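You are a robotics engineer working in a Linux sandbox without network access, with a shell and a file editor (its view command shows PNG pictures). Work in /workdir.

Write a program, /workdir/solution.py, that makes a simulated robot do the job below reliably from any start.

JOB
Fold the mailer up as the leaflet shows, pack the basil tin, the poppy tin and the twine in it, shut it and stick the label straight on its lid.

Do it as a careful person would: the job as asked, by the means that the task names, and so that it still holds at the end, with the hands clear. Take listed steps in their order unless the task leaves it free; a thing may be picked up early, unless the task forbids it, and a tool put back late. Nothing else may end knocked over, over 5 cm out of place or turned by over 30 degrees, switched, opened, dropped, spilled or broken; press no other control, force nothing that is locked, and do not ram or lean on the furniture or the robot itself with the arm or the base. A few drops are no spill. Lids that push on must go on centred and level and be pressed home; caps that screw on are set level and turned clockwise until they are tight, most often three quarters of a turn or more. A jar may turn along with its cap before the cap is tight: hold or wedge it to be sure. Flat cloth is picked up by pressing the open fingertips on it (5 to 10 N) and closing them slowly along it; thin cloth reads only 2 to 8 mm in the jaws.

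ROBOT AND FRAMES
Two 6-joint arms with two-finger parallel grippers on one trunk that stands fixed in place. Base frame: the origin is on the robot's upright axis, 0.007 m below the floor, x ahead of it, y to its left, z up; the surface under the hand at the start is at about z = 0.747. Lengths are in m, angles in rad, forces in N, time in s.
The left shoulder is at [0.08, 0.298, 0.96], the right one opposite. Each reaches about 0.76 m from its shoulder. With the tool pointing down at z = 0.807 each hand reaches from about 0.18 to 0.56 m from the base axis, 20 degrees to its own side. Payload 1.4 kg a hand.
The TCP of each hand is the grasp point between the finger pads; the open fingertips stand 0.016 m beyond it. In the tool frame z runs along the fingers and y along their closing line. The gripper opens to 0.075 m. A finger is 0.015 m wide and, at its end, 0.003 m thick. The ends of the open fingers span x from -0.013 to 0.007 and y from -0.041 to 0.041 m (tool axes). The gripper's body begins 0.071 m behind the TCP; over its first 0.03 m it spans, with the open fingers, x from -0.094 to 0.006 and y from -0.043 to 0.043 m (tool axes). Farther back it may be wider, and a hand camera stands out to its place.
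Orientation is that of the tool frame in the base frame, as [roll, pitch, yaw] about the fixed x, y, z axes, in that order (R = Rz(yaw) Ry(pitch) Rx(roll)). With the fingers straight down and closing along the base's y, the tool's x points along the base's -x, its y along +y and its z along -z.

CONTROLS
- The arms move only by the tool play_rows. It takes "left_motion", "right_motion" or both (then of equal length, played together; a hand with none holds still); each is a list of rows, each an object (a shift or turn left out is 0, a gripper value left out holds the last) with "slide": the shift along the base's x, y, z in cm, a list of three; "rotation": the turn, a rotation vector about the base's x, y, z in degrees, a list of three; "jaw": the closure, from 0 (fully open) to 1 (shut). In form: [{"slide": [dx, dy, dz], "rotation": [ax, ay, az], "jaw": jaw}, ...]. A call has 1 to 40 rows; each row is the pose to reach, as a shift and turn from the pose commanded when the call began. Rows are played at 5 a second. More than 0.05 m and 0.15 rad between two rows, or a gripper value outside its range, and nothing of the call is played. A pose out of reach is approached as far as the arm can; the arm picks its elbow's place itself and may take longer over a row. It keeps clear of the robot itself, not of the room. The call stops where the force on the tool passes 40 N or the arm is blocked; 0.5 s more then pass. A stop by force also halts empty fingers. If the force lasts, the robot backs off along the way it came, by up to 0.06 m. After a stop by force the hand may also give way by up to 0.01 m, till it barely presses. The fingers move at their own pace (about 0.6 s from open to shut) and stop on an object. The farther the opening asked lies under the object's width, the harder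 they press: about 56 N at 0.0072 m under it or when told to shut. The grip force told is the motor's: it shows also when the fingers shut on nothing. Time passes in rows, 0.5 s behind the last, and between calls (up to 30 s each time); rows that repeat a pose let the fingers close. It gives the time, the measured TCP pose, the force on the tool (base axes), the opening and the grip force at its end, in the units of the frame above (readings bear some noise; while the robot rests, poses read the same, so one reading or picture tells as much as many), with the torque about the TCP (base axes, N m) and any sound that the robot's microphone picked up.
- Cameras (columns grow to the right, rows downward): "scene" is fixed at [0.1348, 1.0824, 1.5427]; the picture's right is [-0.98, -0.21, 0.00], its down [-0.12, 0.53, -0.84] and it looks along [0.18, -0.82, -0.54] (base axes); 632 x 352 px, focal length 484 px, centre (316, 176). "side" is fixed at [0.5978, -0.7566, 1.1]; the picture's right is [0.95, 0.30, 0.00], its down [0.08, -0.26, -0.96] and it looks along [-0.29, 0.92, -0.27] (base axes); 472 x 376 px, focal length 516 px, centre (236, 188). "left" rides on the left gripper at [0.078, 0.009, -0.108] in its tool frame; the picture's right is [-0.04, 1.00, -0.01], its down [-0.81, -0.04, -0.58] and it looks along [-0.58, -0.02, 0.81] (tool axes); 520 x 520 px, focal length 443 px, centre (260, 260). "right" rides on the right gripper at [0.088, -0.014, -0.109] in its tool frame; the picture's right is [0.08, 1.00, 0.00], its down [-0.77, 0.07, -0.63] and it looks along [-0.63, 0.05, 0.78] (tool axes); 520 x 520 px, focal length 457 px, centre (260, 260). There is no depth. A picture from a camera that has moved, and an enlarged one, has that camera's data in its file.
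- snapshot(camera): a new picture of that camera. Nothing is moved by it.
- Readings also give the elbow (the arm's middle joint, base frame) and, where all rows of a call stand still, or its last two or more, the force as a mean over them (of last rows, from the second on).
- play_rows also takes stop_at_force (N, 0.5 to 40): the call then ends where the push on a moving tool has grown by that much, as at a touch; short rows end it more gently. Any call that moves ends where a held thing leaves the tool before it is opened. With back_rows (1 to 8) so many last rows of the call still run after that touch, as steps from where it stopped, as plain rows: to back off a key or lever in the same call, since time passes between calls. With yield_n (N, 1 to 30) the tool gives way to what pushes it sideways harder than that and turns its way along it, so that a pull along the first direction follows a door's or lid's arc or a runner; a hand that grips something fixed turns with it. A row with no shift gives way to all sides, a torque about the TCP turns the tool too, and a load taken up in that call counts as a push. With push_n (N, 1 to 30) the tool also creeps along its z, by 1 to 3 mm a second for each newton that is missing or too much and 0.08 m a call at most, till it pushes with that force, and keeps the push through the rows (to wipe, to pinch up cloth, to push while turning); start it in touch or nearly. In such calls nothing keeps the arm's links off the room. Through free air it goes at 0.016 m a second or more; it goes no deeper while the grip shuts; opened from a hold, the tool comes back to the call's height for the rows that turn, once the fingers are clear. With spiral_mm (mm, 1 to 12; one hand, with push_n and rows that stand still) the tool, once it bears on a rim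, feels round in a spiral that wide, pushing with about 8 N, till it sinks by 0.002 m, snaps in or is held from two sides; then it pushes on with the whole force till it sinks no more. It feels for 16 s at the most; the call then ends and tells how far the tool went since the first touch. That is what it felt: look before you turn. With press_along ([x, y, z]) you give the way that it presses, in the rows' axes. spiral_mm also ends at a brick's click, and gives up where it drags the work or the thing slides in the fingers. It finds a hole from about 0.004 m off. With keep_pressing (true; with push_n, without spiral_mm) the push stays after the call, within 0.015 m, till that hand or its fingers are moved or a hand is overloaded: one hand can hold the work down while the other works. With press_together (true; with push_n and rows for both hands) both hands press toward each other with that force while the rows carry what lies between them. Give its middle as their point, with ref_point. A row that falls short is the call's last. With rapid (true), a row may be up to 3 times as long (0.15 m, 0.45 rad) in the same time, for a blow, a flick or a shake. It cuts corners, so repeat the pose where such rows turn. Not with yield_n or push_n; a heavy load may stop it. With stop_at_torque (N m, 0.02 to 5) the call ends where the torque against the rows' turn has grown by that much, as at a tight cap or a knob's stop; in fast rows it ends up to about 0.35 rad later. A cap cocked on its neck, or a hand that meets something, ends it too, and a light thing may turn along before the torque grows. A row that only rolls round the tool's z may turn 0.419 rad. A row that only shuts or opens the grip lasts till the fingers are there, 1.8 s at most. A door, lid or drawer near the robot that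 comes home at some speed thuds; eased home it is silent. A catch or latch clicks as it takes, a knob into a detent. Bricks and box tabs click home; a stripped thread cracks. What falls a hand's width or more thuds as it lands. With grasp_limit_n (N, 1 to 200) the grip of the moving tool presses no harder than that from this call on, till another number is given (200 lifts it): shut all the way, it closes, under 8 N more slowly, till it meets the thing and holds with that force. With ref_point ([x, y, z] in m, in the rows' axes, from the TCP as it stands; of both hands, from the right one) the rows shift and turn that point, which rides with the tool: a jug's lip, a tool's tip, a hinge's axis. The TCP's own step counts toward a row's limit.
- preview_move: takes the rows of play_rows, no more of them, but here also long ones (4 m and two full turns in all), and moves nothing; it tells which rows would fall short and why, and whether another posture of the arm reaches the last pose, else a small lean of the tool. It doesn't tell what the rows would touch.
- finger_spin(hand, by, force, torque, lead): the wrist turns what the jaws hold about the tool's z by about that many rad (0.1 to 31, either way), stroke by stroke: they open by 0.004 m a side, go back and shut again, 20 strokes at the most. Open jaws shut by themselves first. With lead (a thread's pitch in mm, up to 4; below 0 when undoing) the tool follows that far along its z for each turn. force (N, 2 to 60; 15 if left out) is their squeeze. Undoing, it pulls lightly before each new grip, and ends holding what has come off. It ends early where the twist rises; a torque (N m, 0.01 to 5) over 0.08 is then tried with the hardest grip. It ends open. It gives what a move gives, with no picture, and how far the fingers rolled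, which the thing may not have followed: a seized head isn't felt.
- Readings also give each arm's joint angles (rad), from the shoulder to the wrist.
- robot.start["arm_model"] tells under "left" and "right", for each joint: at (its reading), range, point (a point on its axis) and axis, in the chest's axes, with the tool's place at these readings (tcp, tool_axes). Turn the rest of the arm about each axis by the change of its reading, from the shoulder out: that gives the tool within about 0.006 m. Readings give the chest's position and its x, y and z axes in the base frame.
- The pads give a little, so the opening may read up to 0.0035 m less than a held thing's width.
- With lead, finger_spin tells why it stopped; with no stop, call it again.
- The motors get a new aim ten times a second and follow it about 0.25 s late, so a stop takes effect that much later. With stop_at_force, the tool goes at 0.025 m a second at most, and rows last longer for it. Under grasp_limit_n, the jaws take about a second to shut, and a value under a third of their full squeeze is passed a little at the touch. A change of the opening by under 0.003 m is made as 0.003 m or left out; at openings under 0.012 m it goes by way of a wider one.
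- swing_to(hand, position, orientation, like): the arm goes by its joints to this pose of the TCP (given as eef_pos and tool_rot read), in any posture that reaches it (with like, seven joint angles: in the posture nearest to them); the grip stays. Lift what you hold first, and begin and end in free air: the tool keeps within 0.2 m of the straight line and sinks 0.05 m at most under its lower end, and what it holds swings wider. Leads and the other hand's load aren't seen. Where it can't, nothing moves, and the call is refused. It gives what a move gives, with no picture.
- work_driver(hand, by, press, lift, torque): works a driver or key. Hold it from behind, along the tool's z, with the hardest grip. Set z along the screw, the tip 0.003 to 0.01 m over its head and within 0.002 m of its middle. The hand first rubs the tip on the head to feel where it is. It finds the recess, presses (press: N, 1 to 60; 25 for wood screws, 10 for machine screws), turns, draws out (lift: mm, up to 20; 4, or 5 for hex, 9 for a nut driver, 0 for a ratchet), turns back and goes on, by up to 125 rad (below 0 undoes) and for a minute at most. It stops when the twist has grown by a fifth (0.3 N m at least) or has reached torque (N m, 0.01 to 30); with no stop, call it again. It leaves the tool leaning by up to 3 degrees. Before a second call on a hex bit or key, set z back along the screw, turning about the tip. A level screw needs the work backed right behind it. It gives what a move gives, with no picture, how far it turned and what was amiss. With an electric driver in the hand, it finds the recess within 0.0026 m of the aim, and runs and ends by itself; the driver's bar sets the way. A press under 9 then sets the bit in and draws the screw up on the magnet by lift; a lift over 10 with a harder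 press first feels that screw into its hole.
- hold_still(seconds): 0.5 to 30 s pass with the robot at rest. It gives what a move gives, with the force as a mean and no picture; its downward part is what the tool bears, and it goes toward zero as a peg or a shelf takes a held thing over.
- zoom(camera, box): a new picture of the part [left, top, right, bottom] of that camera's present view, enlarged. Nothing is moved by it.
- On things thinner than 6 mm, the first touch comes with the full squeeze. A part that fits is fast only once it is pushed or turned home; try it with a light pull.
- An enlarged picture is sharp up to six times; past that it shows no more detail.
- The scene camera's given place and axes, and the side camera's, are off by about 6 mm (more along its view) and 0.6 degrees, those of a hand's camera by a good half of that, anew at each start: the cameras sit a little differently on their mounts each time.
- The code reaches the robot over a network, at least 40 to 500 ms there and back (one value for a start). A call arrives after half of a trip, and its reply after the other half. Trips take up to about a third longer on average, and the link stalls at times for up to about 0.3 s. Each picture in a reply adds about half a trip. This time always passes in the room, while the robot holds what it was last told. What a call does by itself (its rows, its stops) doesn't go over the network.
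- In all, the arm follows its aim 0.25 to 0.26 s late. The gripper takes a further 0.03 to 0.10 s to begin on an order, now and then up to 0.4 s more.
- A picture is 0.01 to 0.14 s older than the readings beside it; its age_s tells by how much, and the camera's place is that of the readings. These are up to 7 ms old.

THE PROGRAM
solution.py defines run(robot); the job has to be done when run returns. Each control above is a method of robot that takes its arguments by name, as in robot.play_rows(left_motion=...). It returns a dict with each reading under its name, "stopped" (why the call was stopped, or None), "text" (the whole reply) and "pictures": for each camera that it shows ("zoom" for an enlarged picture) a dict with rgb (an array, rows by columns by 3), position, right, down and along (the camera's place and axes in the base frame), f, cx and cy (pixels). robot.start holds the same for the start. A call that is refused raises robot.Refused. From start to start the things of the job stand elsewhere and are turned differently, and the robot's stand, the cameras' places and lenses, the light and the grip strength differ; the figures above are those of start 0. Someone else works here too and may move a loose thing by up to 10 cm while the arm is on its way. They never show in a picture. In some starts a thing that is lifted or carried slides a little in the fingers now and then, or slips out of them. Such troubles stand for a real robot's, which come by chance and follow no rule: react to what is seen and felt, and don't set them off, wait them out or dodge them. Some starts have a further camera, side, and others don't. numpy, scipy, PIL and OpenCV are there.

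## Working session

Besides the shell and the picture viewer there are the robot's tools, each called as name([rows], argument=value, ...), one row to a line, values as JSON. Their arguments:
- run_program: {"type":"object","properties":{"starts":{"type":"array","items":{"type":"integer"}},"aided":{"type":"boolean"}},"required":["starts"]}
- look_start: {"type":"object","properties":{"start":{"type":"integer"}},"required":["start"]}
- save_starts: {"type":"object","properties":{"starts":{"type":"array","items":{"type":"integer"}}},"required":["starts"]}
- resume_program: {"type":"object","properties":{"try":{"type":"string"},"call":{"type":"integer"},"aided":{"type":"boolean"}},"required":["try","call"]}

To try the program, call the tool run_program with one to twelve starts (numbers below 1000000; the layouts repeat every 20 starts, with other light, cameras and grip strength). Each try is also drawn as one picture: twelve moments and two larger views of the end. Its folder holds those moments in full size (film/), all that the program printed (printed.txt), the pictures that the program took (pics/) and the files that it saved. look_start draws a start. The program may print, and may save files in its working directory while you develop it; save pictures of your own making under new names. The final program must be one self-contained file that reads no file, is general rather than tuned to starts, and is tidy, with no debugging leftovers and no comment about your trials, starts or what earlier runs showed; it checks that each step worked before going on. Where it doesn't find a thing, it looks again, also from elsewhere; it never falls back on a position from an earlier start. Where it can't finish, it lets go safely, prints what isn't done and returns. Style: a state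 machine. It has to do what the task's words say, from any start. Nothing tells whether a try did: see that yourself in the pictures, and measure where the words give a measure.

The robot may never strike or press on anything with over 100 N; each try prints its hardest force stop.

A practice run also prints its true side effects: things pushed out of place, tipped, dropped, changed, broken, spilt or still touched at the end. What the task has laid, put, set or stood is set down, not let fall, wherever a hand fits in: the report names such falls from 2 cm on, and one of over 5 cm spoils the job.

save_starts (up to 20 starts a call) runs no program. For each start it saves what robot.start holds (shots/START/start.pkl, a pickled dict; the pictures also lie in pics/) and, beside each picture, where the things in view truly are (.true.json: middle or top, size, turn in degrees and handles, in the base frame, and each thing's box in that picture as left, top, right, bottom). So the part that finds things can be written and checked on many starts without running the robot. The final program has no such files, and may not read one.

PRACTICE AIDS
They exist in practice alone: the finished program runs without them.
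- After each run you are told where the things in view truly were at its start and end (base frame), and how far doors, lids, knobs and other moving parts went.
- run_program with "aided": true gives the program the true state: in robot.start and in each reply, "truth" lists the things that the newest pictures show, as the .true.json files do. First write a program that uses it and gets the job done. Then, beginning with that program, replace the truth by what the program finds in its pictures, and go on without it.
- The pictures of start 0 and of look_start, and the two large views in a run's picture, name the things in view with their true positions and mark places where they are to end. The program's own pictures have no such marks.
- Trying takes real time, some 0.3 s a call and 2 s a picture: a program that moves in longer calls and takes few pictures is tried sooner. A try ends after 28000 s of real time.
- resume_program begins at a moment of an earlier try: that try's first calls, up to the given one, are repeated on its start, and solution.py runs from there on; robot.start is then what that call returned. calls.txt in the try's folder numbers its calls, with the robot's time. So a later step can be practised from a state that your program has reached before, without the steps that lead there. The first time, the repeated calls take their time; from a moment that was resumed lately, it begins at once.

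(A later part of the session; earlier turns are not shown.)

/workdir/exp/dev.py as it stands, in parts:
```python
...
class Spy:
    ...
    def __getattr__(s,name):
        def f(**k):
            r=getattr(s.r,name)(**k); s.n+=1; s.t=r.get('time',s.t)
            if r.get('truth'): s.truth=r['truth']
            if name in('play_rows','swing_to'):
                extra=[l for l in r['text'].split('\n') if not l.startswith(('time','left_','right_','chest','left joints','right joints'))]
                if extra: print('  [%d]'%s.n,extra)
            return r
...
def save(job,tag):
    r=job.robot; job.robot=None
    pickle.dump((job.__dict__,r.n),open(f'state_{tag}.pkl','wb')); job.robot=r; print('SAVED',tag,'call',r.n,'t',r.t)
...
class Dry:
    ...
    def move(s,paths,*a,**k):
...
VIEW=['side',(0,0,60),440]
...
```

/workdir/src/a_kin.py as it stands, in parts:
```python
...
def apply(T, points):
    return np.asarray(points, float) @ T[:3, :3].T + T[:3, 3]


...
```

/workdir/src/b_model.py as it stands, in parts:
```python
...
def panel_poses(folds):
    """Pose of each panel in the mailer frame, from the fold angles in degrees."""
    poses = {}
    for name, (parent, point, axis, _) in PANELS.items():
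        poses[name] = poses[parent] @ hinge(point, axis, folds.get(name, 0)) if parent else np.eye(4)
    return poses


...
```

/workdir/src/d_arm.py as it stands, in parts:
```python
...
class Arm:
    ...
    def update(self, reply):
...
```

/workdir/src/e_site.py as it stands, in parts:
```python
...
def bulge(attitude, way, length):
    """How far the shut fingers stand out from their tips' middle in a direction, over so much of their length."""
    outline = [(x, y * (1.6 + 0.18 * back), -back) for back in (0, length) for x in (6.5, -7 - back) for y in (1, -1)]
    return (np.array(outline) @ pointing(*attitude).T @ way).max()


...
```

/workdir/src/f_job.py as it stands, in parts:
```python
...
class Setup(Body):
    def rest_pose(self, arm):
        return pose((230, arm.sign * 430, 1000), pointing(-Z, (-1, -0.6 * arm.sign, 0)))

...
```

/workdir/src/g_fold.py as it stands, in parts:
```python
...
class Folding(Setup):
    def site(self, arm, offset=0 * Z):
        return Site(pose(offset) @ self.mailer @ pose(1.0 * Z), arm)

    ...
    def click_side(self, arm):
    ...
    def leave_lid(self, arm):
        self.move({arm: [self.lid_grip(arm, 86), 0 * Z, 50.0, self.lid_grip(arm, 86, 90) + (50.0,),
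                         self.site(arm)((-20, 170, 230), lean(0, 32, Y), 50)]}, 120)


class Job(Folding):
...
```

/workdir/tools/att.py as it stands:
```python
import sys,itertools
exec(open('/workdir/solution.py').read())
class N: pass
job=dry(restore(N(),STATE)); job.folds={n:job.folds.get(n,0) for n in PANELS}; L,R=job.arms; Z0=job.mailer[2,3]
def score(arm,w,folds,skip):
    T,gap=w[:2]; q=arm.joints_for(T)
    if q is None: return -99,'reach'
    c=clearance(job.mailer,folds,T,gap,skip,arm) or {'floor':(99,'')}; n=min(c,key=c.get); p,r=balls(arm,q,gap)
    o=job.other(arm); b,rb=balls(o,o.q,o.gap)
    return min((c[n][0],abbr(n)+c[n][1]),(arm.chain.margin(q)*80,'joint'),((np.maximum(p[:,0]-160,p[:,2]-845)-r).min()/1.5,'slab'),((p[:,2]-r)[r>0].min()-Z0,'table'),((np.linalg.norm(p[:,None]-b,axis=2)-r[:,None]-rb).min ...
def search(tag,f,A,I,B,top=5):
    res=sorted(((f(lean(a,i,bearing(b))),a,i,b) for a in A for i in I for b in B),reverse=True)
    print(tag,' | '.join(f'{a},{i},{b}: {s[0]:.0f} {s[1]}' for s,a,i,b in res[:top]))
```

resume_program(try="057_start11", call=297, aided=true)

```text
start 11: the program ran to its end; ended at 685 s after 51 calls; force stops 0; side effects: none; picture: runs/058_start11/film.png
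truly, at the start (base frame, m): mailer middle [0.361, -0.058, 0.743], turned -74.0 degrees; basil tin middle [0.692, 0.145, 0.751], turned -6.0 degrees; mailer inside top [0.365, -0.057, 0.744], turned -74.0 degrees; poppy tin middle [0.63, 0.215, 0.751], turned 133.0 degrees; twine middle [0.678, 0.315, 0.751], turned 63.0 degrees; label middle [0.569, -0.436, 0.816], turned -69.0 degrees; mailer right outer wall middle [0.398, -0.184, 0.743], turned to -0.0 degrees (shut 90.0, open 0.0); mailer right front ear middle [0.319, -0.2, 0.743], turned to -0.0 degrees (shut 90.0, open 0.0); mailer right wall top middle [0.406, -0.214, 0.743], turned to 0.0 degrees (shut 90.0, open 0.0); mailer right inner wall middle [0.415, -0.243, 0.743], turned to 0.0 degrees (shut 90.0, open 0.0); mailer front wall middle [0.283, -0.081, 0.743], turned to -0.0 degrees (shut 90.0, open 0.0); mailer right back ear middle [0.472, -0.154, 0.743], turned to 0.0 degrees (shut 90.0, open 0.0); mailer back wall middle [0.439, -0.035, 0.743], turned to -0.0 degrees (shut 90.0, open 0.0); mailer right lid wing middle [0.548, -0.12, 0.743], turned to 0.0 degrees (shut 90.0, open 0.0); mailer lid middle [0.516, -0.013, 0.743], turned to -0.0 degrees (shut 90.0, open 0.0); mailer left front ear middle [0.249, 0.037, 0.743], turned to -0.0 degrees (shut 90.0, open 0.0)
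truly, at the end (base frame, m): mailer middle [0.366, 0.014, 0.743], turned -90.0 degrees; basil tin middle [0.692, 0.145, 0.751], turned -6.0 degrees; mailer inside top [0.37, 0.014, 0.744], turned -90.0 degrees; poppy tin middle [0.63, 0.215, 0.751], turned 133.0 degrees; twine middle [0.678, 0.315, 0.751], turned 63.0 degrees; label middle [0.569, -0.436, 0.816], turned -69.0 degrees; mailer left lid wing middle [0.422, 0.126, 0.851], turned to -0.8 degrees (shut 90.0, open 0.0); mailer right lid wing middle [0.416, -0.097, 0.851], turned to 16.3 degrees (shut 90.0, open 0.0); mailer left wall top middle [0.366, 0.114, 0.799], turned to 80.4 degrees (shut 90.0, open 0.0); mailer left front ear middle [0.335, 0.114, 0.769], turned to 89.5 degrees (shut 90.0, open 0.0); mailer right wall top middle [0.366, -0.087, 0.799], turned to 80.5 degrees (shut 90.0, open 0.0); mailer left outer wall middle [0.366, 0.117, 0.771], turned to 89.6 degrees (shut 90.0, open 0.0); mailer right front ear middle [0.336, -0.086, 0.769], turned to 89.5 degrees (shut 90.0, open 0.0); mailer left inner wall middle [0.366, 0.11, 0.772], turned to 98.8 degrees (shut 90.0, open 0.0); mailer right outer wall middle [0.366, -0.09, 0.771], turned to 89.6 degrees (shut 90.0, open 0.0); mailer right inner wall middle [0.366, -0.083, 0.772], turned to 98.7 degrees (shut 90.0, open 0.0)
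truly, parts that move: mailer right outer wall turns from 90 (shut) to 0 (open) degrees: -0 at the start, -0 to 89.6 on the way, 89.6 at the end; mailer right front ear turns from 90 (shut) to 0 (open) degrees: -0 at the start, -0 to 89.5 on the way, 89.5 at the end; mailer right wall top turns from 90 (shut) to 0 (open) degrees: 0 at the start, 0 to 80.5 on the way, 80.5 at the end; mailer right inner wall turns from 90 (shut) to 0 (open) degrees: 0 at the start, 0 to 98.7 on the way, 98.7 at the end; mailer front wall turns from 90 (shut) to 0 (open) degrees: -0 at the start, -0 to 89.4 on the way, 89.4 at the end; mailer right back ear turns from 90 (shut) to 0 (open) degrees: 0 at the start, 0 to 89.5 on the way, 89.5 at the end; mailer back wall turns from 90 (shut) to 0 (open) degrees: -0 at the start, -0 to 89.1 on the way, 89.1 at the end; mailer right lid wing turns from 90 (shut) to 0 (open) degrees: 0 at the start, 0 to 16.4 on the way, 16.3 at the end
lifted [300] d [-0. -3. 72.] -0.5 tilt[1]  | l[ -4 194 -68]F[ 2  2 -2] r[ 59 -48 148]F[ 1 -1 -2]
lowered [302] d [-4. -6.  2.] -0.4 tilt[3] LI=8 LT=8 LO=14 | l[  1 198  19]F[ 1  2 -2] r[ 64 -48 142]F[-4 -3  4]
LO 40 f1.2 short -2 [304] d [-5. -5.  2.] -1.0 tilt[4] LI=9 LT=10 LO=34 | l[  3 179  55]F[ 2  3 -2] r[ 66 -48 142]F[-3 -4  6]
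LO 65 f0.8 short -2 [306] d [-3. -6.  2.] -0.1 tilt[3] LI=6 LT=7 LO=61 LFE=86 LBE=86 | l[  5 160  71]F[3 1 0] r[ 63 -49 142]F[-2 -1  4]
LO 92 f0.4 short 1 [308] d [-3. -6.  2.] -0.1 tilt[3] LO=88 LFE=89 LBE=89 | l[  4 132  76]F[ 0  2 -2] r[ 63 -49 143]F[-2 -3  6]
LT 60 f2.2 short -1 [310] d [-4. -6.  1.] -0.0 tilt[1] LT=55 LI=13 LO=90 | l[-2 98 72]F[-3  4  2] r[ 63 -49 144]F[-4 -1  6]
upright [312] d [-5. -6. -1.] 0.1   | l[-3 98 73]F[-3  5  2] r[ 59 -49 146]F[ 3 -1  5]
LT 90 f2.2 short -4 [314] d [-5. -6. -1.] 0.0  LT=92 LI=11 | l[-3 94 52]F[1 1 4] r[ 59 -49 146]F[2 0 4]
LI 30 f2.6 short -1 [316] d [-4. -5. -1.] -0.0  LT=99 LI=27 | l[-1 91 36]F[-2  1  4] r[ 59 -50 146]F[1 0 5]
LI 60 f2.5 short -0 [318] d [-4. -5. -1.] -0.5  LI=56 | l[-1 97 22]F[0 0 3] r[ 59 -49 146]F[2 1 5]
SAVED rolled call 318 t 624.6
low [320] d [-3. -4. -1.] -1.1   | l[-3 92  8]F[-3  1  1] r[ 58 -49 146]F[3 1 2]
  [321] ['stopped in row 4 (left hand): the held thing left the tool; the commanded pose is now the measured one']
pinched 9.3 [325] d [-2. -6.  0.] -0.7 tilt[1] LI=110 LT=70 | l[ -3 102   8]F[ 1 -4 -3] r[ 59 -50 145]F[4 2 5]
pinched 9.3 [327] d [-2. -6. -1.] -0.6  LI=100 LT=80 | l[ -3 102   6]F[-1 -2  8] r[ 58 -49 146]F[3 3 6]
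pressed [334] d [-2. -6. -1.] -0.5   | l[  1 101  72]F[ 0  0 -2] r[ 57 -49 146]F[3 0 5]
pressed [339] d [-2. -6. -1.] -1.0   | l[ 0 98 71]F[ 0 -1 -2] r[ 57 -49 146]F[2 2 4]
pressed [344] d [-2. -6. -1.] -1.1   | l[  2 107  74]F[-1  0 -2] r[ 58 -49 146]F[1 1 4]
survey [348] d [ 6. -1. -0.] -0.5   |
SAVED tray call 348 t 684.5
```

```bash
cd /workdir && python3 - <<'P'
s=open('exp/dev.py').read()
s=s.replace("            if name in('play_rows','swing_to'):","            if name in('zoom','snapshot'):\n                if 'heard' in r['text']: print('  [%d]'%s.n,r['text'])\n            else:")
open('exp/dev.py','w').write(s)
P
cat > exp/e11.py <<'P'
STATE='/workdir/runs/058_start11/state_rolled.pkl'
def steps(job):
    L,R=job.arms; VIEW[:]='right',(0,95,20),130; Job.trace=lambda *a:None
    job.click_side(L); job.survey(); job.leave_lid(R); job.move({a:[job.rest_pose(a)] for a in job.arms},150); VIEW[:]='scene',(0,0,90),330; job.survey(); VIEW[0]='side'; job.survey(); save(job,'tray'); print(job.heard)
P
./mk e11
```

```text
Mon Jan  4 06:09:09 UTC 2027
```

resume_program(try="058_start11", call=318, aided=true)

```text
start 11: the program ran to its end; ended at 666 s after 19 calls; force stops 0; side effects: none; picture: runs/059_start11/film.png
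truly, at the start (base frame, m): mailer middle [0.361, -0.058, 0.743], turned -74.0 degrees; basil tin middle [0.692, 0.145, 0.751], turned -6.0 degrees; mailer inside top [0.365, -0.057, 0.744], turned -74.0 degrees; poppy tin middle [0.63, 0.215, 0.751], turned 133.0 degrees; twine middle [0.678, 0.315, 0.751], turned 63.0 degrees; label middle [0.569, -0.436, 0.816], turned -69.0 degrees; mailer right outer wall middle [0.398, -0.184, 0.743], turned to -0.0 degrees (shut 90.0, open 0.0); mailer right front ear middle [0.319, -0.2, 0.743], turned to -0.0 degrees (shut 90.0, open 0.0); mailer right wall top middle [0.406, -0.214, 0.743], turned to 0.0 degrees (shut 90.0, open 0.0); mailer right inner wall middle [0.415, -0.243, 0.743], turned to 0.0 degrees (shut 90.0, open 0.0); mailer front wall middle [0.283, -0.081, 0.743], turned to -0.0 degrees (shut 90.0, open 0.0); mailer right back ear middle [0.472, -0.154, 0.743], turned to 0.0 degrees (shut 90.0, open 0.0); mailer back wall middle [0.439, -0.035, 0.743], turned to -0.0 degrees (shut 90.0, open 0.0); mailer right lid wing middle [0.548, -0.12, 0.743], turned to 0.0 degrees (shut 90.0, open 0.0); mailer lid middle [0.516, -0.013, 0.743], turned to -0.0 degrees (shut 90.0, open 0.0); mailer left front ear middle [0.249, 0.037, 0.743], turned to -0.0 degrees (shut 90.0, open 0.0)
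truly, at the end (base frame, m): mailer middle [0.367, 0.01, 0.743], turned -90.0 degrees; basil tin middle [0.692, 0.145, 0.751], turned -6.0 degrees; mailer inside top [0.371, 0.01, 0.744], turned -90.0 degrees; poppy tin middle [0.63, 0.215, 0.751], turned 133.0 degrees; twine middle [0.678, 0.315, 0.751], turned 63.0 degrees; label middle [0.569, -0.436, 0.816], turned -69.0 degrees; mailer left lid wing middle [0.423, 0.122, 0.851], turned to -0.8 degrees (shut 90.0, open 0.0); mailer right lid wing middle [0.416, -0.101, 0.851], turned to 16.3 degrees (shut 90.0, open 0.0); mailer left wall top middle [0.367, 0.111, 0.799], turned to 80.4 degrees (shut 90.0, open 0.0); mailer right wall top middle [0.366, -0.09, 0.799], turned to 80.5 degrees (shut 90.0, open 0.0); mailer left front ear middle [0.336, 0.111, 0.769], turned to 89.5 degrees (shut 90.0, open 0.0); mailer left outer wall middle [0.367, 0.114, 0.771], turned to 89.6 degrees (shut 90.0, open 0.0); mailer right outer wall middle [0.366, -0.093, 0.771], turned to 89.6 degrees (shut 90.0, open 0.0); mailer left inner wall middle [0.367, 0.107, 0.772], turned to 98.8 degrees (shut 90.0, open 0.0); mailer right inner wall middle [0.366, -0.086, 0.772], turned to 98.7 degrees (shut 90.0, open 0.0); mailer left back ear middle [0.398, 0.11, 0.769], turned to 89.5 degrees (shut 90.0, open 0.0)
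truly, parts that move: mailer right outer wall turns from 90 (shut) to 0 (open) degrees: -0 at the start, -0 to 89.6 on the way, 89.6 at the end; mailer right front ear turns from 90 (shut) to 0 (open) degrees: -0 at the start, -0 to 89.5 on the way, 89.5 at the end; mailer right wall top turns from 90 (shut) to 0 (open) degrees: 0 at the start, 0 to 80.5 on the way, 80.5 at the end; mailer right inner wall turns from 90 (shut) to 0 (open) degrees: 0 at the start, 0 to 98.7 on the way, 98.7 at the end; mailer front wall turns from 90 (shut) to 0 (open) degrees: -0 at the start, -0 to 89.4 on the way, 89.4 at the end; mailer right back ear turns from 90 (shut) to 0 (open) degrees: 0 at the start, 0 to 89.5 on the way, 89.5 at the end; mailer back wall turns from 90 (shut) to 0 (open) degrees: -0 at the start, -0 to 88.2 on the way, 88.2 at the end; mailer right lid wing turns from 90 (shut) to 0 (open) degrees: 0 at the start, 0 to 16.4 on the way, 16.3 at the end
  [320] ['stopped in row 4 (left hand): the held thing left the tool; the commanded pose is now the measured one']
  [325] ['heard: click, click']
survey [333] d [-1. -6. -1.] -0.5  LT=80 LI=99 | l[-17 153 104]F[ 3 -3  0] r[ 57 -49 146]F[2 0 4]
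survey [336] d [8. 2. 0.] -0.3   |
survey [337] d [0. 0. 0.] 0.0   |
SAVED tray call 337 t 664.3
heard: click, click
```

```bash
cd /workdir && cat > exp/e12.py <<'P'
STATE='/workdir/runs/059_start11/state_tray.pkl'
def steps(job): pass
P
./mk e12; cat > /tmp/s.py <<'P'
exec(open('/workdir/tools/att.py').read())
job.folds.update({'back':89,'front':89,'lid':0,'flap':0,'right wing':0}); print(job.mailer[:3,3])
s=job.site(L); F=dict(job.folds)
search('lidside',lambda A:score(L,s((55,78,125),A,14),F,14),(0,),(55,60,65,70,75,80),(90,))
def push(panel,deg,pt,**f):
    ff={**F,**f,panel:deg}; P=panel_poses(ff)[panel]; tip=apply(P,pt); way=P[:3,2]
    return lambda A:score(L,s(tip-way*bulge(A,way,20),A),ff,24)
for d in(-10,45,90,120,150): search('wing%d'%d,push('left wing',d,(172,126,-1.5),flap=62),(0,20,35,50,60,70,76),(20,35,50,60,70,76),(0,30,60,90),4)
for d in(-10,45,90,120): search('flap%d'%d,push('flap',d,(248,65,-1.5),**{'left wing':78}),(0,20,35,50,60,70),(20,35,50,60,70),(0,45,90),4)
search('strip',lambda A:min(score(L,s((-5,97,62),A,50),{**F,'left wing':88,'lid':l,'flap':110},10) for l in(0,30,60,75)),(0,15,30),(45,50,55,60,65),(90,))
P
python3 /tmp/s.py
```

```text
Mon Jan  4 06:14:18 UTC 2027
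[373.6   2.5 743.9]
lidside 0,70,90: 3 LWf55 | 0,65,90: 3 Flf29 | 0,80,90: 3 LWf61 | 0,75,90: 3 LWf60 | 0,60,90: 3 Flf42
wing-10 0,35,60: 56 joint | 0,35,0: 54 joint | 0,35,30: 54 joint | 0,50,90: 54 joint
wing45 20,50,60: 61 joint | 20,50,30: 59 joint | 20,50,90: 58 joint | 20,50,0: 58 joint
wing90 35,60,30: 53 joint | 35,60,0: 51 joint | 20,60,90: 49 joint | 35,60,60: 48 joint
wing120 50,70,0: 41 Flf24 | 60,20,90: 37 joint | 60,76,60: 36 joint | 50,70,30: 36 Flf24
wing150 70,35,60: 31 Flf34 | 70,20,60: 30 Flf37 | 70,50,60: 27 joint | 60,70,0: 27 Flf25
flap-10 20,35,0: 77 joint | 20,35,45: 76 joint | 20,20,90: 67 joint | 20,50,45: 65 joint
flap45 20,35,0: 82 joint | 20,35,45: 81 joint | 20,35,90: 80 joint | 35,20,45: 79 slab
flap90 20,35,45: 79 slab | 20,20,90: 79 joint | 20,35,0: 77 slab | 20,20,0: 77 joint
flap120 20,20,90: 85 joint | 20,35,45: 81 slab | 20,20,45: 80 slab | 20,35,90: 72 joint
strip 0,65,90: 7 LWf10 | 15,65,90: 6 LWf10 | 0,60,90: 4 LWf10 | 15,60,90: 3 LWf10 | 0,55,90: 1 LWf10
```

```bash
cd /workdir && ls && wc -l src/*.py exp/*.py && cat src/a_kin.py src/b_model.py
```

```text
__pycache__
dry
exp
last
mk
old
pics
runs
shots
solution.py
src
start0
tools
v
  143 src/a_kin.py
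   82 src/b_model.py
  174 src/c_vision.py
  266 src/d_arm.py
   52 src/e_site.py
   55 src/f_job.py
  253 src/g_fold.py
  156 exp/dev.py
    6 exp/e1.py
   11 exp/e10.py
    4 exp/e11.py
    2 exp/e12.py
   18 exp/e2.py
    5 exp/e3.py
    7 exp/e4.py
    4 exp/e5.py
   16 exp/e6.py
    7 exp/e7.py
    6 exp/e8.py
   12 exp/e9.py
    0 exp/lib.py
 1279 total
import re

import cv2
import numpy as np
from scipy.spatial import cKDTree
from scipy.spatial.transform import Rotation

X, Y, Z = np.eye(3)


# ---------------------------------------------------------------- geometry

def vec(*values):
    return np.array(values, float)


def unit(v):
    return v / np.linalg.norm(v, axis=-1, keepdims=True)


def rotvec(v):
    """Rotation matrix of a rotation vector in rad."""
    return cv2.Rodrigues(np.asarray(v, float))[0]


def rot(axis, degrees):
    return rotvec(np.radians(degrees) * np.asarray(axis))


def rot_log(R):
    return Rotation.from_matrix(R).as_rotvec()


def pose(p=(0, 0, 0), R=np.eye(3)):
    T = np.eye(4)
    T[:3, :3], T[:3, 3] = R, p
    return T


def inv(T):
    return pose(-T[:3, :3].T @ T[:3, 3], T[:3, :3].T)


def apply(T, points):
    return np.asarray(points, float) @ T[:3, :3].T + T[:3, 3]


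def nudge(v):
    """Small pose from a shift (mm) and a rotation vector (rad)."""
    return pose(v[:3], rotvec(v[3:6]))


def hinge(point, axis, degrees):
    R = rot(axis, degrees)
    return pose(point - R @ point, R)


def blend(A, B, t):
    turn = rot_log(A[:3, :3].T @ B[:3, :3])
    return pose(A[:3, 3] + t * (B[:3, 3] - A[:3, 3]), A[:3, :3] @ rotvec(t * turn))


def apart(A, B):
    """Distance (mm) and angle (rad) between two poses."""
    return np.linalg.norm(A[:3, 3] - B[:3, 3]), np.linalg.norm(rot_log(A[:3, :3].T @ B[:3, :3]))


# -------------------------------------------------------------- kinematics

class Chain:
    """Kinematics of one arm. Joints: yaw, shoulder, elbow, wrist pitch, wrist swing, roll."""

    OFFSET, UPPER, FORE, CRANK, WRIST = 20.0, 264.0, 252.24, 0.2402, 74.0
    TCP = vec(44.0, 0.0, 166.3)
    MASSES = vec(0, 1.47, 0.98, 0.47, 0.4, 0.7)
    USED = [0, 1, 3, 4, 5, 6]
    ZERO = vec(0, 0, 0, 0, np.pi / 2, 0)

    def __init__(self, model, chest):
        mirror = np.sign(model["axis"][0][2])
        self.signs = vec(mirror, 1, 1, 1, mirror, mirror)
        self.base = 1000 * (vec(*model["point"][0][:2], model["point"][1][2]) + chest)
        ends = np.array([self.joints(end) for end in np.array(model["range"]).T])
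        self.low, self.high = ends.min(0), ends.max(0)
        self.low[2] = self.CRANK + 0.15

    def joints(self, reading):
        return (np.asarray(reading)[self.USED] - self.ZERO) * self.signs

    def frames(self, q):
        """Tool pose, and a point on each joint's axis with that axis."""
        heading = rotvec(q[0] * Z)
        out, across = heading[:, 0], heading[:, 1]

        def link(length, angle):
            return length * (np.sin(angle) * out + np.cos(angle) * Z)

        shoulder = self.base + self.OFFSET * out
        elbow = shoulder + link(self.UPPER, q[1])
        wrist = elbow + link(self.FORE, q[1] + q[2] - self.CRANK)
        centre = wrist + link(self.WRIST, q[1:4].sum())
        pitched = heading @ rotvec(q[1:4].sum() * Y)
        R = pitched @ rotvec(q[4] * X) @ rotvec(q[5] * Z)
        points = np.array([self.base, shoulder, elbow, wrist, centre, centre])
        axes = np.array([Z, across, across, across, pitched[:, 0], R[:, 2]])
        return pose(centre + R @ self.TCP, R), points, axes

    def forward(self, q):
        return self.frames(q)[0]

    def jacobian(self, q):
        T, points, axes = self.frames(q)
        return np.vstack([np.cross(axes, T[:3, 3] - points).T, axes.T])

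    def load(self, q):
        """Rough torque (N m) that the arm's own weight puts on each joint."""
        T, points, axes = self.frames(q)
        centres = np.vstack([points[0], (points[1:4] + points[2:5]) / 2, points[4], points[4] + 80 * T[:3, 2]])
        levers = np.einsum("jk,jkc->jc", np.triu(np.tile(self.MASSES, (6, 1))), centres - points[:, None])
        return np.sum(np.cross(levers, -0.00981 * Z) * axes, 1)

    def inverse(self, T):
        """Elbow-up joint angles of a tool pose, or None where it is too far or too near."""
        centre = T[:3, 3] - T[:3, :3] @ self.TCP - self.base
        yaw = np.arctan2(centre[1], centre[0])
        R = rotvec(-yaw * Z) @ T[:3, :3]
        pitch = np.arctan2(R[0, 2], R[2, 2]) % (2 * np.pi)
        swing, roll = -np.arcsin(np.clip(R[1, 2], -1, 1)), np.arctan2(R[1, 0], R[1, 1])
        out = np.hypot(*centre[:2]) - self.OFFSET - self.WRIST * np.sin(pitch)
        up = centre[2] - self.WRIST * np.cos(pitch)
        cosine = (out ** 2 + up ** 2 - self.UPPER ** 2 - self.FORE ** 2) / (2 * self.UPPER * self.FORE)
        if abs(cosine) > 1:
            return None
        bend = np.arccos(cosine)
        shoulder = np.arctan2(out, up) - np.arctan2(self.FORE * np.sin(bend), self.UPPER + self.FORE * cosine)
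        elbow = bend + self.CRANK
        return vec(yaw, shoulder, elbow, pitch - shoulder - elbow, swing, roll)

    def margin(self, q):
        """How far (rad) the nearest joint stays from its stop."""
        return min((q - self.low).min(), (self.high - q).min())


# ------------------------------------------------------- the mailer's shape
# Mailer frame: origin in the middle of the floor panel, x toward the lid, y to the left; mm.

CARD = 3.0


def mirrored(half):
    return half + [(x, -y) for x, y in half[::-1] if y]


def mailer_panels():
    """Each panel's parent, a point and the axis of its crease, and its outline in the flat blank."""
    panels = {
        "floor": (None, None, None, mirrored([(-54, 103.3), (54, 103.3)])),
        "front": ("floor", -54 * X, Y, mirrored([(-97.7, 0), (-99.2, 5.5), (-103.2, 9.5), (-108.7, 11),
                                                  (-108.7, 101.6), (-54, 101.6)])),
        "back": ("floor", 54 * X, -Y, mirrored([(54, 101.6), (109.5, 101.6)])),
        "lid": ("back", 108.8 * X, -Y, mirrored([(109.5, 93.6), (214.5, 93.6)])),
        "flap": ("lid", 213 * X, -Y, mirrored([(214.5, 88.4), (241.5, 88.4), (249.9, 86.7), (257.1, 82),
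                                               (261.8, 74.8), (263.5, 66.4)])),
    }
    ear = [(57.3, 101.6), (57.3, 146.3), (62.3, 151.3), (90.8, 151.3), (105.2, 126.5), (106.8, 101.6)]
    wing = [(111.8, 93.6), (113.2, 100), (117.5, 108.5), (124, 116.5), (133, 124), (144, 131.8), (156.3, 139.3),
            (191.7, 139.3), (207.8, 93.6)]
    for side, s in (("left", 1), ("right", -1)):
        for name, parent, crease, outline in (
                ("front ear", "front", 100, [(-x, y) for x, y in ear]),
                ("back ear", "back", 100, ear),
                ("outer", "floor", 103.3, [(-55.5, 103.3), (-55.5, 159.8), (55.5, 159.8), (55.5, 103.3)]),
                ("top", side + " outer", 158.3, [(-51.5, 159.8), (-51.5, 165.1), (51.5, 165.1), (51.5, 159.8)]),
                ("inner", side + " top", 165.1, [(-51.5, 165.1), (-48.8, 219.3), (48.8, 219.3), (51.5, 165.1)]),
                ("wing", "lid", 92.3, wing)):
            panels[f"{side} {name}"] = (parent, s * crease * Y, s * X, [(x, s * y) for x, y in outline])
    return panels


PANELS = mailer_panels()


def panel_poses(folds):
    """Pose of each panel in the mailer frame, from the fold angles in degrees."""
    poses = {}
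    for name, (parent, point, axis, _) in PANELS.items():
        poses[name] = poses[parent] @ hinge(point, axis, folds.get(name, 0)) if parent else np.eye(4)
    return poses


def within(outline, points):
    """Which of the points lie inside the polygon."""
    x, y = points[..., 0], points[..., 1]
    inside = np.zeros(x.shape, bool)
    for (x0, y0), (x1, y1) in zip(outline, np.roll(outline, -1, 0)):
        if y0 != y1:
            inside ^= ((y0 > y) != (y1 > y)) & (x < x0 + (y - y0) * (x1 - x0) / (y1 - y0))
    return inside


def rim(outline, step):
    """Points along a polygon, with their outward normals."""
    points, normals = [], []
    corners = np.c_[np.array(outline, float), np.zeros(len(outline))]
    for a, b in zip(corners, np.roll(corners, -1, 0)):
        count = max(1, round(np.linalg.norm(b - a) / step))
        normal = unit(np.cross(b - a, Z))
        if within(outline, (a + b) / 2 + 0.1 * normal):
            normal = -normal
        points += [a + (b - a) * (k + 0.5) / count for k in range(count)]
        normals += [normal] * count
    return np.array(points), np.array(normals)


def cut_edges(step):
    """Points along the blank's cut edges, their outward normals and their panels."""
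    parts = []
    for name, panel in PANELS.items():
        points, normals = rim(panel[3], step)
        joined = np.any([within(other[3], points + reach * normals)
                         for other in PANELS.values() for reach in (0.5, 3)], axis=0)
        parts.append((points[~joined], normals[~joined], np.full((~joined).sum(), name)))
    return [np.concatenate(column) for column in zip(*parts)]
```

```bash
cd /workdir && cat src/d_arm.py src/e_site.py
```

```text
# -------------------------------------------------------------------- arms

OPEN = 75.0
TIP = pose(16 * Z)


class Trouble(Exception):
    """A step did not work."""


def pointing(fingers, camera):
    """Hand orientation from the way the fingers point and the side on which the camera stands out."""
    z = unit(np.asarray(fingers, float))
    y = unit(np.cross(z, camera))
    return np.array([np.cross(y, z), y, z]).T


class Arm:
    """One arm: what it was told, what it reads, and where its fingertips truly are."""

    # Errors of the readings: base pose, joint zeros, sag per torque, joint scale, camera mount, lens.
    BASE, ZERO, SAG, SCALE, MOUNT, LENS = (slice(6 * k, 6 * k + 6) for k in range(6))
    SPREAD = np.r_[15, 15, 15, 0.015, 0.015, 0.02, 0.01, 0.02, 0.02, 0.05, 0.03, 0.06,
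                   1e-6, 0.001, 0.001, 0.01, 0.008, 1e-6, [0.005] * 6, 3, 3, 3, [0.005] * 3, 0.008, 0.004, 0.004]
    PLAY = vec(3.5, 2.0, 1.2, 1.1, 2.2, 1.3) / 1000
    STIFFNESS = vec(80, 80, 80, 10, 10, 10)
    push, turned, carrying = np.zeros(3), None, False
    MIDDLE = vec(0, 0.8, 1.5, 0.6, 0, 0)

    def __init__(self, side, start):
        self.side, self.sign = side, 1 if side == "left" else -1
        self.chain = Chain(start["arm_model"][side], np.array(start["chest position"]))
        self.errors = np.zeros(len(self.SPREAD))
        self.friction, self.bias = vec(6.5, 27, 16, 18, 17, 15) / 1000, vec(0, -4.5, -1.5, 0, 0, 0) / 1000
        self.aim = self.read_pose(start)
        self.way, self.gap_aim = np.zeros(6), 1000 * start[side + "_finger_gap"]
        self.mount, self.sights, self.fingers = None, [], []
        self.update(start)
        self.goal = self.tip

    def read_pose(self, reply):
        turn = Rotation.from_euler("xyz", reply[self.side + "_tool_rot"]).as_matrix()
        return pose(1000 * np.array(reply[self.side + "_eef_pos"]), turn)

    def update(self, reply):
        self.read = self.read_pose(reply)
        self.q = self.chain.joints(reply[self.side + "_joint angles"])
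        finer, aimed = self.chain.inverse(self.read), self.chain.inverse(self.aim)
        if finer is not None and np.abs(finer - self.q).max() < 0.01:
            self.q = finer
        self.lag = np.zeros(6) if aimed is None else aimed - self.q
        self.slack = np.clip((self.lag - self.bias) / self.friction, -1, 1)
        self.gap = 1000 * reply[self.side + "_finger_gap"]
        self.force = np.array(reply[self.side + "_ft_force"])

    def joint_errors(self, q, slack, errors):
        return (errors[self.ZERO] + errors[self.SAG] * self.chain.load(q) + errors[self.SCALE] * (q - self.MIDDLE)
                - self.PLAY * slack)

    def tip_at(self, q, slack, errors):
        true = self.chain.forward(q + self.joint_errors(q, slack, errors))
        return self.base_error(errors) @ true @ TIP

    def base_error(self, errors):
        return pose(self.chain.base) @ nudge(errors[self.BASE]) @ pose(-self.chain.base)

    @property
    def tip(self):
        return self.tip_at(self.q, self.slack, self.errors)

    def joints_for(self, tip):
        """The readings at which the fingertips truly stand at this pose."""
        true = self.chain.inverse(inv(self.base_error(self.errors)) @ tip @ inv(TIP))
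        if true is None:
            return None
        return true - self.joint_errors(true - self.errors[self.ZERO], 0, self.errors)

    def margin(self, tip):
        q = self.joints_for(tip)
        return -1.0 if q is None else self.chain.margin(q)

    def drag(self, q):
        """How far each moving joint trails its aim."""
        return self.friction + vec(0, 0.002 * (abs(self.chain.load(q)[1]) - 9), 0, 0, 0, 0)

    def levers(self, q):
        J = self.chain.jacobian(q)
        return J[:3] + np.cross(J[3:].T, TIP[2, 3] * J[3:, 5]).T

    def bend(self, q):
        """Matrix of how far (rad) the joints yield to a newton on the fingertips."""
        return (self.levers(q) / self.STIFFNESS).T / 1000

    def lead(self, q, way, push):
        """The aim that brings the joints to q against their friction and play, with the fingertips pushing."""
        return q + way * (self.drag(q) + self.PLAY) + self.bias + self.bend(q) @ push

    def give(self):
        """Matrix of how far (mm) the fingertips yield to a newton."""
        return self.levers(self.q) @ self.bend(self.q)

    def short(self):
        """What is left (mm) of the way to the goal."""
        return (self.goal - self.tip)[:3, 3]

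    def place_camera(self, picture):
        """Corrects a picture's pose and lens by what is known of this arm's errors."""
        self.mount = inv(self.read @ TIP) @ picture.told
        picture.pose = self.tip @ self.mount @ nudge(self.errors[self.MOUNT])
        self.lens = picture.f, picture.centre
        zoom, *shift = self.errors[self.LENS]
        picture.f, picture.centre = picture.f * (1 + zoom), picture.centre + picture.f * np.array(shift)

    def pixel_misfit(self, matches, camera, errors):
        points, pixels, normals = matches
        local, (zoom, *shift), (f, centre) = apply(inv(camera), points), errors[self.LENS], self.lens
        return np.sum((centre + f * ((1 + zoom) * local[:, :2] / local[:, 2:] + shift) - pixels) * normals, 1)

    def add_sight(self, matches, camera):
        """Keeps matches between known points and pixels, allowing for a little unmodelled error at each pose."""
        matches = [column[::len(column) // 100 + 1] for column in matches]
        r = self.pixel_misfit(matches, camera, self.errors)
        J = np.array([self.pixel_misfit(matches, camera @ nudge(v), self.errors) - r
                      for v in np.diag(np.repeat([0.5, 0.0015], 3))]).T
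        noise = np.diag(0.7 ** 2 + 2 * r ** 2) + J @ J.T
        self.sights.append((self.q, self.slack, matches, np.linalg.inv(np.linalg.cholesky(noise))))

    def calibrate(self):
        def misfit(errors):
            mount = self.mount @ nudge(errors[self.MOUNT])
            return np.concatenate(
                [self.pixel_misfit(matches, mount, errors) for matches in self.fingers]
                + [white @ self.pixel_misfit(matches, self.tip_at(q, slack, errors) @ mount, errors)
                   for q, slack, matches, white in self.sights])

        self.errors, _ = gauss_newton(misfit, self.errors, self.SPREAD, 2, 50)
        self.errors, _ = gauss_newton(misfit, self.errors, self.SPREAD, 1, 3)
        self.goal = self.tip


class Body:
    """Both arms and the cameras."""

    def __init__(self, robot):
        self.robot = robot
        self.left, self.right = self.arms = Arm("left", robot.start), Arm("right", robot.start)
        self.card_green = {"left": 0.3, "right": 0.3, "scene": 0.3}
        self.scene_error = np.eye(4)
        self.scene_view = Picture(robot.snapshot(camera="scene")["pictures"]["scene"])
        self.heard = ""

    def note(self, reply):
        for arm in self.arms:
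            arm.update(reply)
        self.heard += " ".join(re.findall("heard:.*", reply["text"]))
        self.reply = reply

    def play(self, aims, **options):
        """Plays lists of (joint aim, gap), one for each arm that moves, as rows."""
        steps = [{arm: (arm.chain.forward(np.clip(q, arm.chain.low + 0.01, arm.chain.high - 0.01)), gap)
                  for arm, (q, gap) in zip(aims, step)} for step in zip(*aims.values())]
        while steps:
            rows = [{arm: (arm.aim, arm.gap_aim) for arm in aims}]
            for ends in steps:
                last = rows[-1]
                parts = 1 + int(max(max(np.divide(apart(last[arm][0], ends[arm][0]), (49, 0.147))) for arm in aims))
                rows += [{arm: (blend(last[arm][0], end, (k + 1) / parts), gap) for arm, (end, gap) in ends.items()}
                         for k in range(parts)]
            chunk, steps = rows[1:41], rows[41:]
            motions = {arm.side + "_motion": [
                {"slide": ((T[:3, 3] - arm.aim[:3, 3]) / 10).tolist(),
                 "rotation": np.degrees(rot_log(T[:3, :3] @ arm.aim[:3, :3].T)).tolist(),
                 "jaw": float(np.clip(1 - gap / OPEN, 0, 1))} for T, gap in (row[arm] for row in chunk)] for arm in aims}
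            reply = self.robot.play_rows(**motions, **options)
            ended = reply["stopped"] or re.search(rf"would meet|out of reach[^(]*\b{len(chunk)}\b", reply["text"])
            for arm in aims:
                arm.aim, arm.gap_aim = (arm.read_pose(reply), chunk[-1][arm][1]) if ended else chunk[-1][arm]
            self.note(reply)
            if ended:
                self.regain()
            slipped = re.search(r"row (\d+).*left the tool", reply["text"])
            if slipped and not any(arm.carrying for arm in aims):
                steps = rows[int(slipped[1]) + 1:] or (rows[-1:] if len(chunk) > 1 else [])
            elif ended:
                for arm in aims:
                    arm.goal, arm.push, arm.turned = arm.tip, np.zeros(3), None
                raise Trouble(f"a move ended early: {reply['stopped'] or 'out of reach'}")

    def regain(self):
        """After a call that ended early the commanded poses are unknown; a swing to a given pose settles each."""
        for arm in self.arms:
            try:
                self.note(self.robot.swing_to(hand=arm.side, position=(arm.aim[:3, 3] / 1000).tolist(),
                                              orientation=Rotation.from_matrix(arm.aim[:3, :3]).as_euler("xyz").tolist()))
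            except self.robot.Refused as e:
                print('regain refused', e)
                arm.aim = arm.read

    def move(self, paths, speed=60.0, **options):
        """Moves one or both arms in step. A waypoint gives any of: fingertip pose, gap, force to push with."""
        aims = {arm: [] for arm in paths}
        last = {arm: [arm.gap_aim, arm.push, arm.goal] for arm in paths}
        turned = {arm: arm.q - arm.PLAY * arm.slack if arm.turned is None else arm.turned for arm in paths}
        ways = {arm: arm.way for arm in paths}
        for step in zip(*paths.values()):
            ends, count = {arm: list(last[arm]) for arm in paths}, 1
            for arm, waypoint in zip(paths, step):
                for part in waypoint if isinstance(waypoint, tuple) else [waypoint]:
                    ends[arm][np.ndim(part)] = part
                (gap0, push0, T0), (gap, push, T) = last[arm], ends[arm]
                change = (*apart(T0, T), abs(gap - gap0), np.linalg.norm(push - push0))
                count = max(count, 1 + int(max(change / vec(speed / 5, min(0.13, speed / 500), 20, speed / 20))))
            for arm in paths:
                (gap0, push0, T0), (gap, push, T) = last[arm], ends[arm]
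                for t in np.arange(1, count + 1) / count:
                    q = arm.joints_for(blend(T0, T, t))
                    if q is None or arm.chain.margin(q) < -0.12:
                        raise Trouble(f"the {arm.side} arm can't reach {T[:3, 3].round()} {q}")
                    moved = np.abs(q - turned[arm]) > 0.002
                    ways[arm] = np.where(moved, np.sign(q - turned[arm]), ways[arm])
                    turned[arm] = np.where(moved, q, turned[arm])
                    if T is T0:
                        strain = arm.bend(q) @ (push - push0)
                        ways[arm] = np.where(np.abs(strain) > arm.friction, np.sign(strain), ways[arm])
                    aims[arm].append((arm.lead(q, ways[arm], push0 + t * (push - push0)), gap0 + t * (gap - gap0)))
            last = ends
        for arm in paths:
            (_, arm.push, arm.goal), arm.way, arm.turned = last[arm], ways[arm], turned[arm]
        self.play(aims, **options)

    def settle(self, *arms, tolerance=1.2, tries=3):
        """Takes out what friction left of the last move; for hands in free air."""
        for _ in range(tries):
            aims = {}
            for arm in arms:
                if apart(arm.tip, arm.goal)[0] > tolerance:
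                    q = arm.joints_for(arm.goal)
                    short = q - (arm.q - arm.PLAY * arm.slack)
                    back = short * arm.way < -0.003
                    arm.way = np.where(back, -arm.way, arm.way)
                    aims[arm] = [(np.where(back, arm.lead(q, arm.way, arm.push), arm.q + arm.lag + short), arm.gap_aim)] * 2
            if not aims:
                return
            self.play(aims)

    def look(self, arm):
        data = self.robot.snapshot(camera=arm.side)["pictures"][arm.side]
        picture = Picture(data, self.card_green[arm.side])
        arm.place_camera(picture)
        return picture

    def overview(self, points=None):
        """A picture from the scene camera, enlarged about the given points."""
        self.scene_view.pose = self.scene_view.told @ self.scene_error
        if points is None:
            data = self.robot.snapshot(camera="scene")["pictures"]["scene"]
        else:
            pixels = self.scene_view.project(points)
            low = np.clip(pixels.min(0) - 4, 0, self.scene_view.size - 30)
            high = np.clip(pixels.max(0) + 4, low + 30, self.scene_view.size)
            data = self.robot.zoom(camera="scene", box=[int(v) for v in (*low, *high)])["pictures"]["zoom"]
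        picture = Picture(data, self.card_green["scene"])
        picture.pose = picture.told @ self.scene_error
        return picture


# ------------------------------------------------------------ hand placing

def hand_shape(gap):
    """Balls (x, y, z, radius) that outline a hand, in the frame of its fingertips."""
    balls = []
    for back in (0, 8, 15, 22, 32, 42, 50, 57, 69):
        reach = np.interp(back, (0, 22, 42, 57), (7, 29, 55, 94))
        thick = np.interp(back, (0, 27, 69), (1.6, 6.5, 23.7))
        balls += [(x, s * (gap / 2 + y), -back, 0) for x in np.linspace(6.5, -reach, 2 + back // 12)
                  for y in (0, thick) for s in (1, -1)]
    balls += [(x, y, -92, 12) for x in np.linspace(-82, -6, 5) for y in np.linspace(-31, 31, 4)]
    balls += [(-44, 0, z, 33) for z in (-125, -150)] + [(-44, 0, -182, 42)]
    return np.array(balls + [(x, 0, -124, 8) for x in (10, 30, 50)] + [(85, 0, -124, 25)])


class Site:
    """Hand poses about a frame, written for the left hand and mirrored for the right one."""

    def __init__(self, frame, arm):
        self.frame, self.mirror = frame, vec(1, arm.sign, 1)

    def __call__(self, point, attitude, gap=0.0, finger=None):
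        """Waypoint with the fingertips' middle at the point, or the tip of the finger that lies toward `finger`."""
        R = pointing(*(self.mirror * way for way in attitude))
        aside = 0 if finger is None else np.sign(R[:, 1] @ (self.mirror * finger)) * gap / 2
        return self.frame @ pose(self.mirror * point - aside * R[:, 1], R), gap

    def force(self, *newtons):
        return (self.frame[:3, :3] @ (self.mirror * newtons),)


def lean(ahead, inward, camera):
    """Attitude of fingers that point down, leaning by so many degrees ahead and toward the other arm."""
    return vec(np.tan(np.radians(ahead)), -np.tan(np.radians(inward)), -1), camera


def bulge(attitude, way, length):
    """How far the shut fingers stand out from their tips' middle in a direction, over so much of their length."""
    outline = [(x, y * (1.6 + 0.18 * back), -back) for back in (0, length) for x in (6.5, -7 - back) for y in (1, -1)]
    return (np.array(outline) @ pointing(*attitude).T @ way).max()


def bearing(degrees):
    """Camera side that is turned outward from the robot's side by so much."""
    return rot(Z, -degrees) @ -X


def swung(panel, degrees, point):
    """Where a point of the flat blank gets to when its panel alone is folded."""
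    return apply(hinge(*PANELS[panel][1:3], degrees), point)
```

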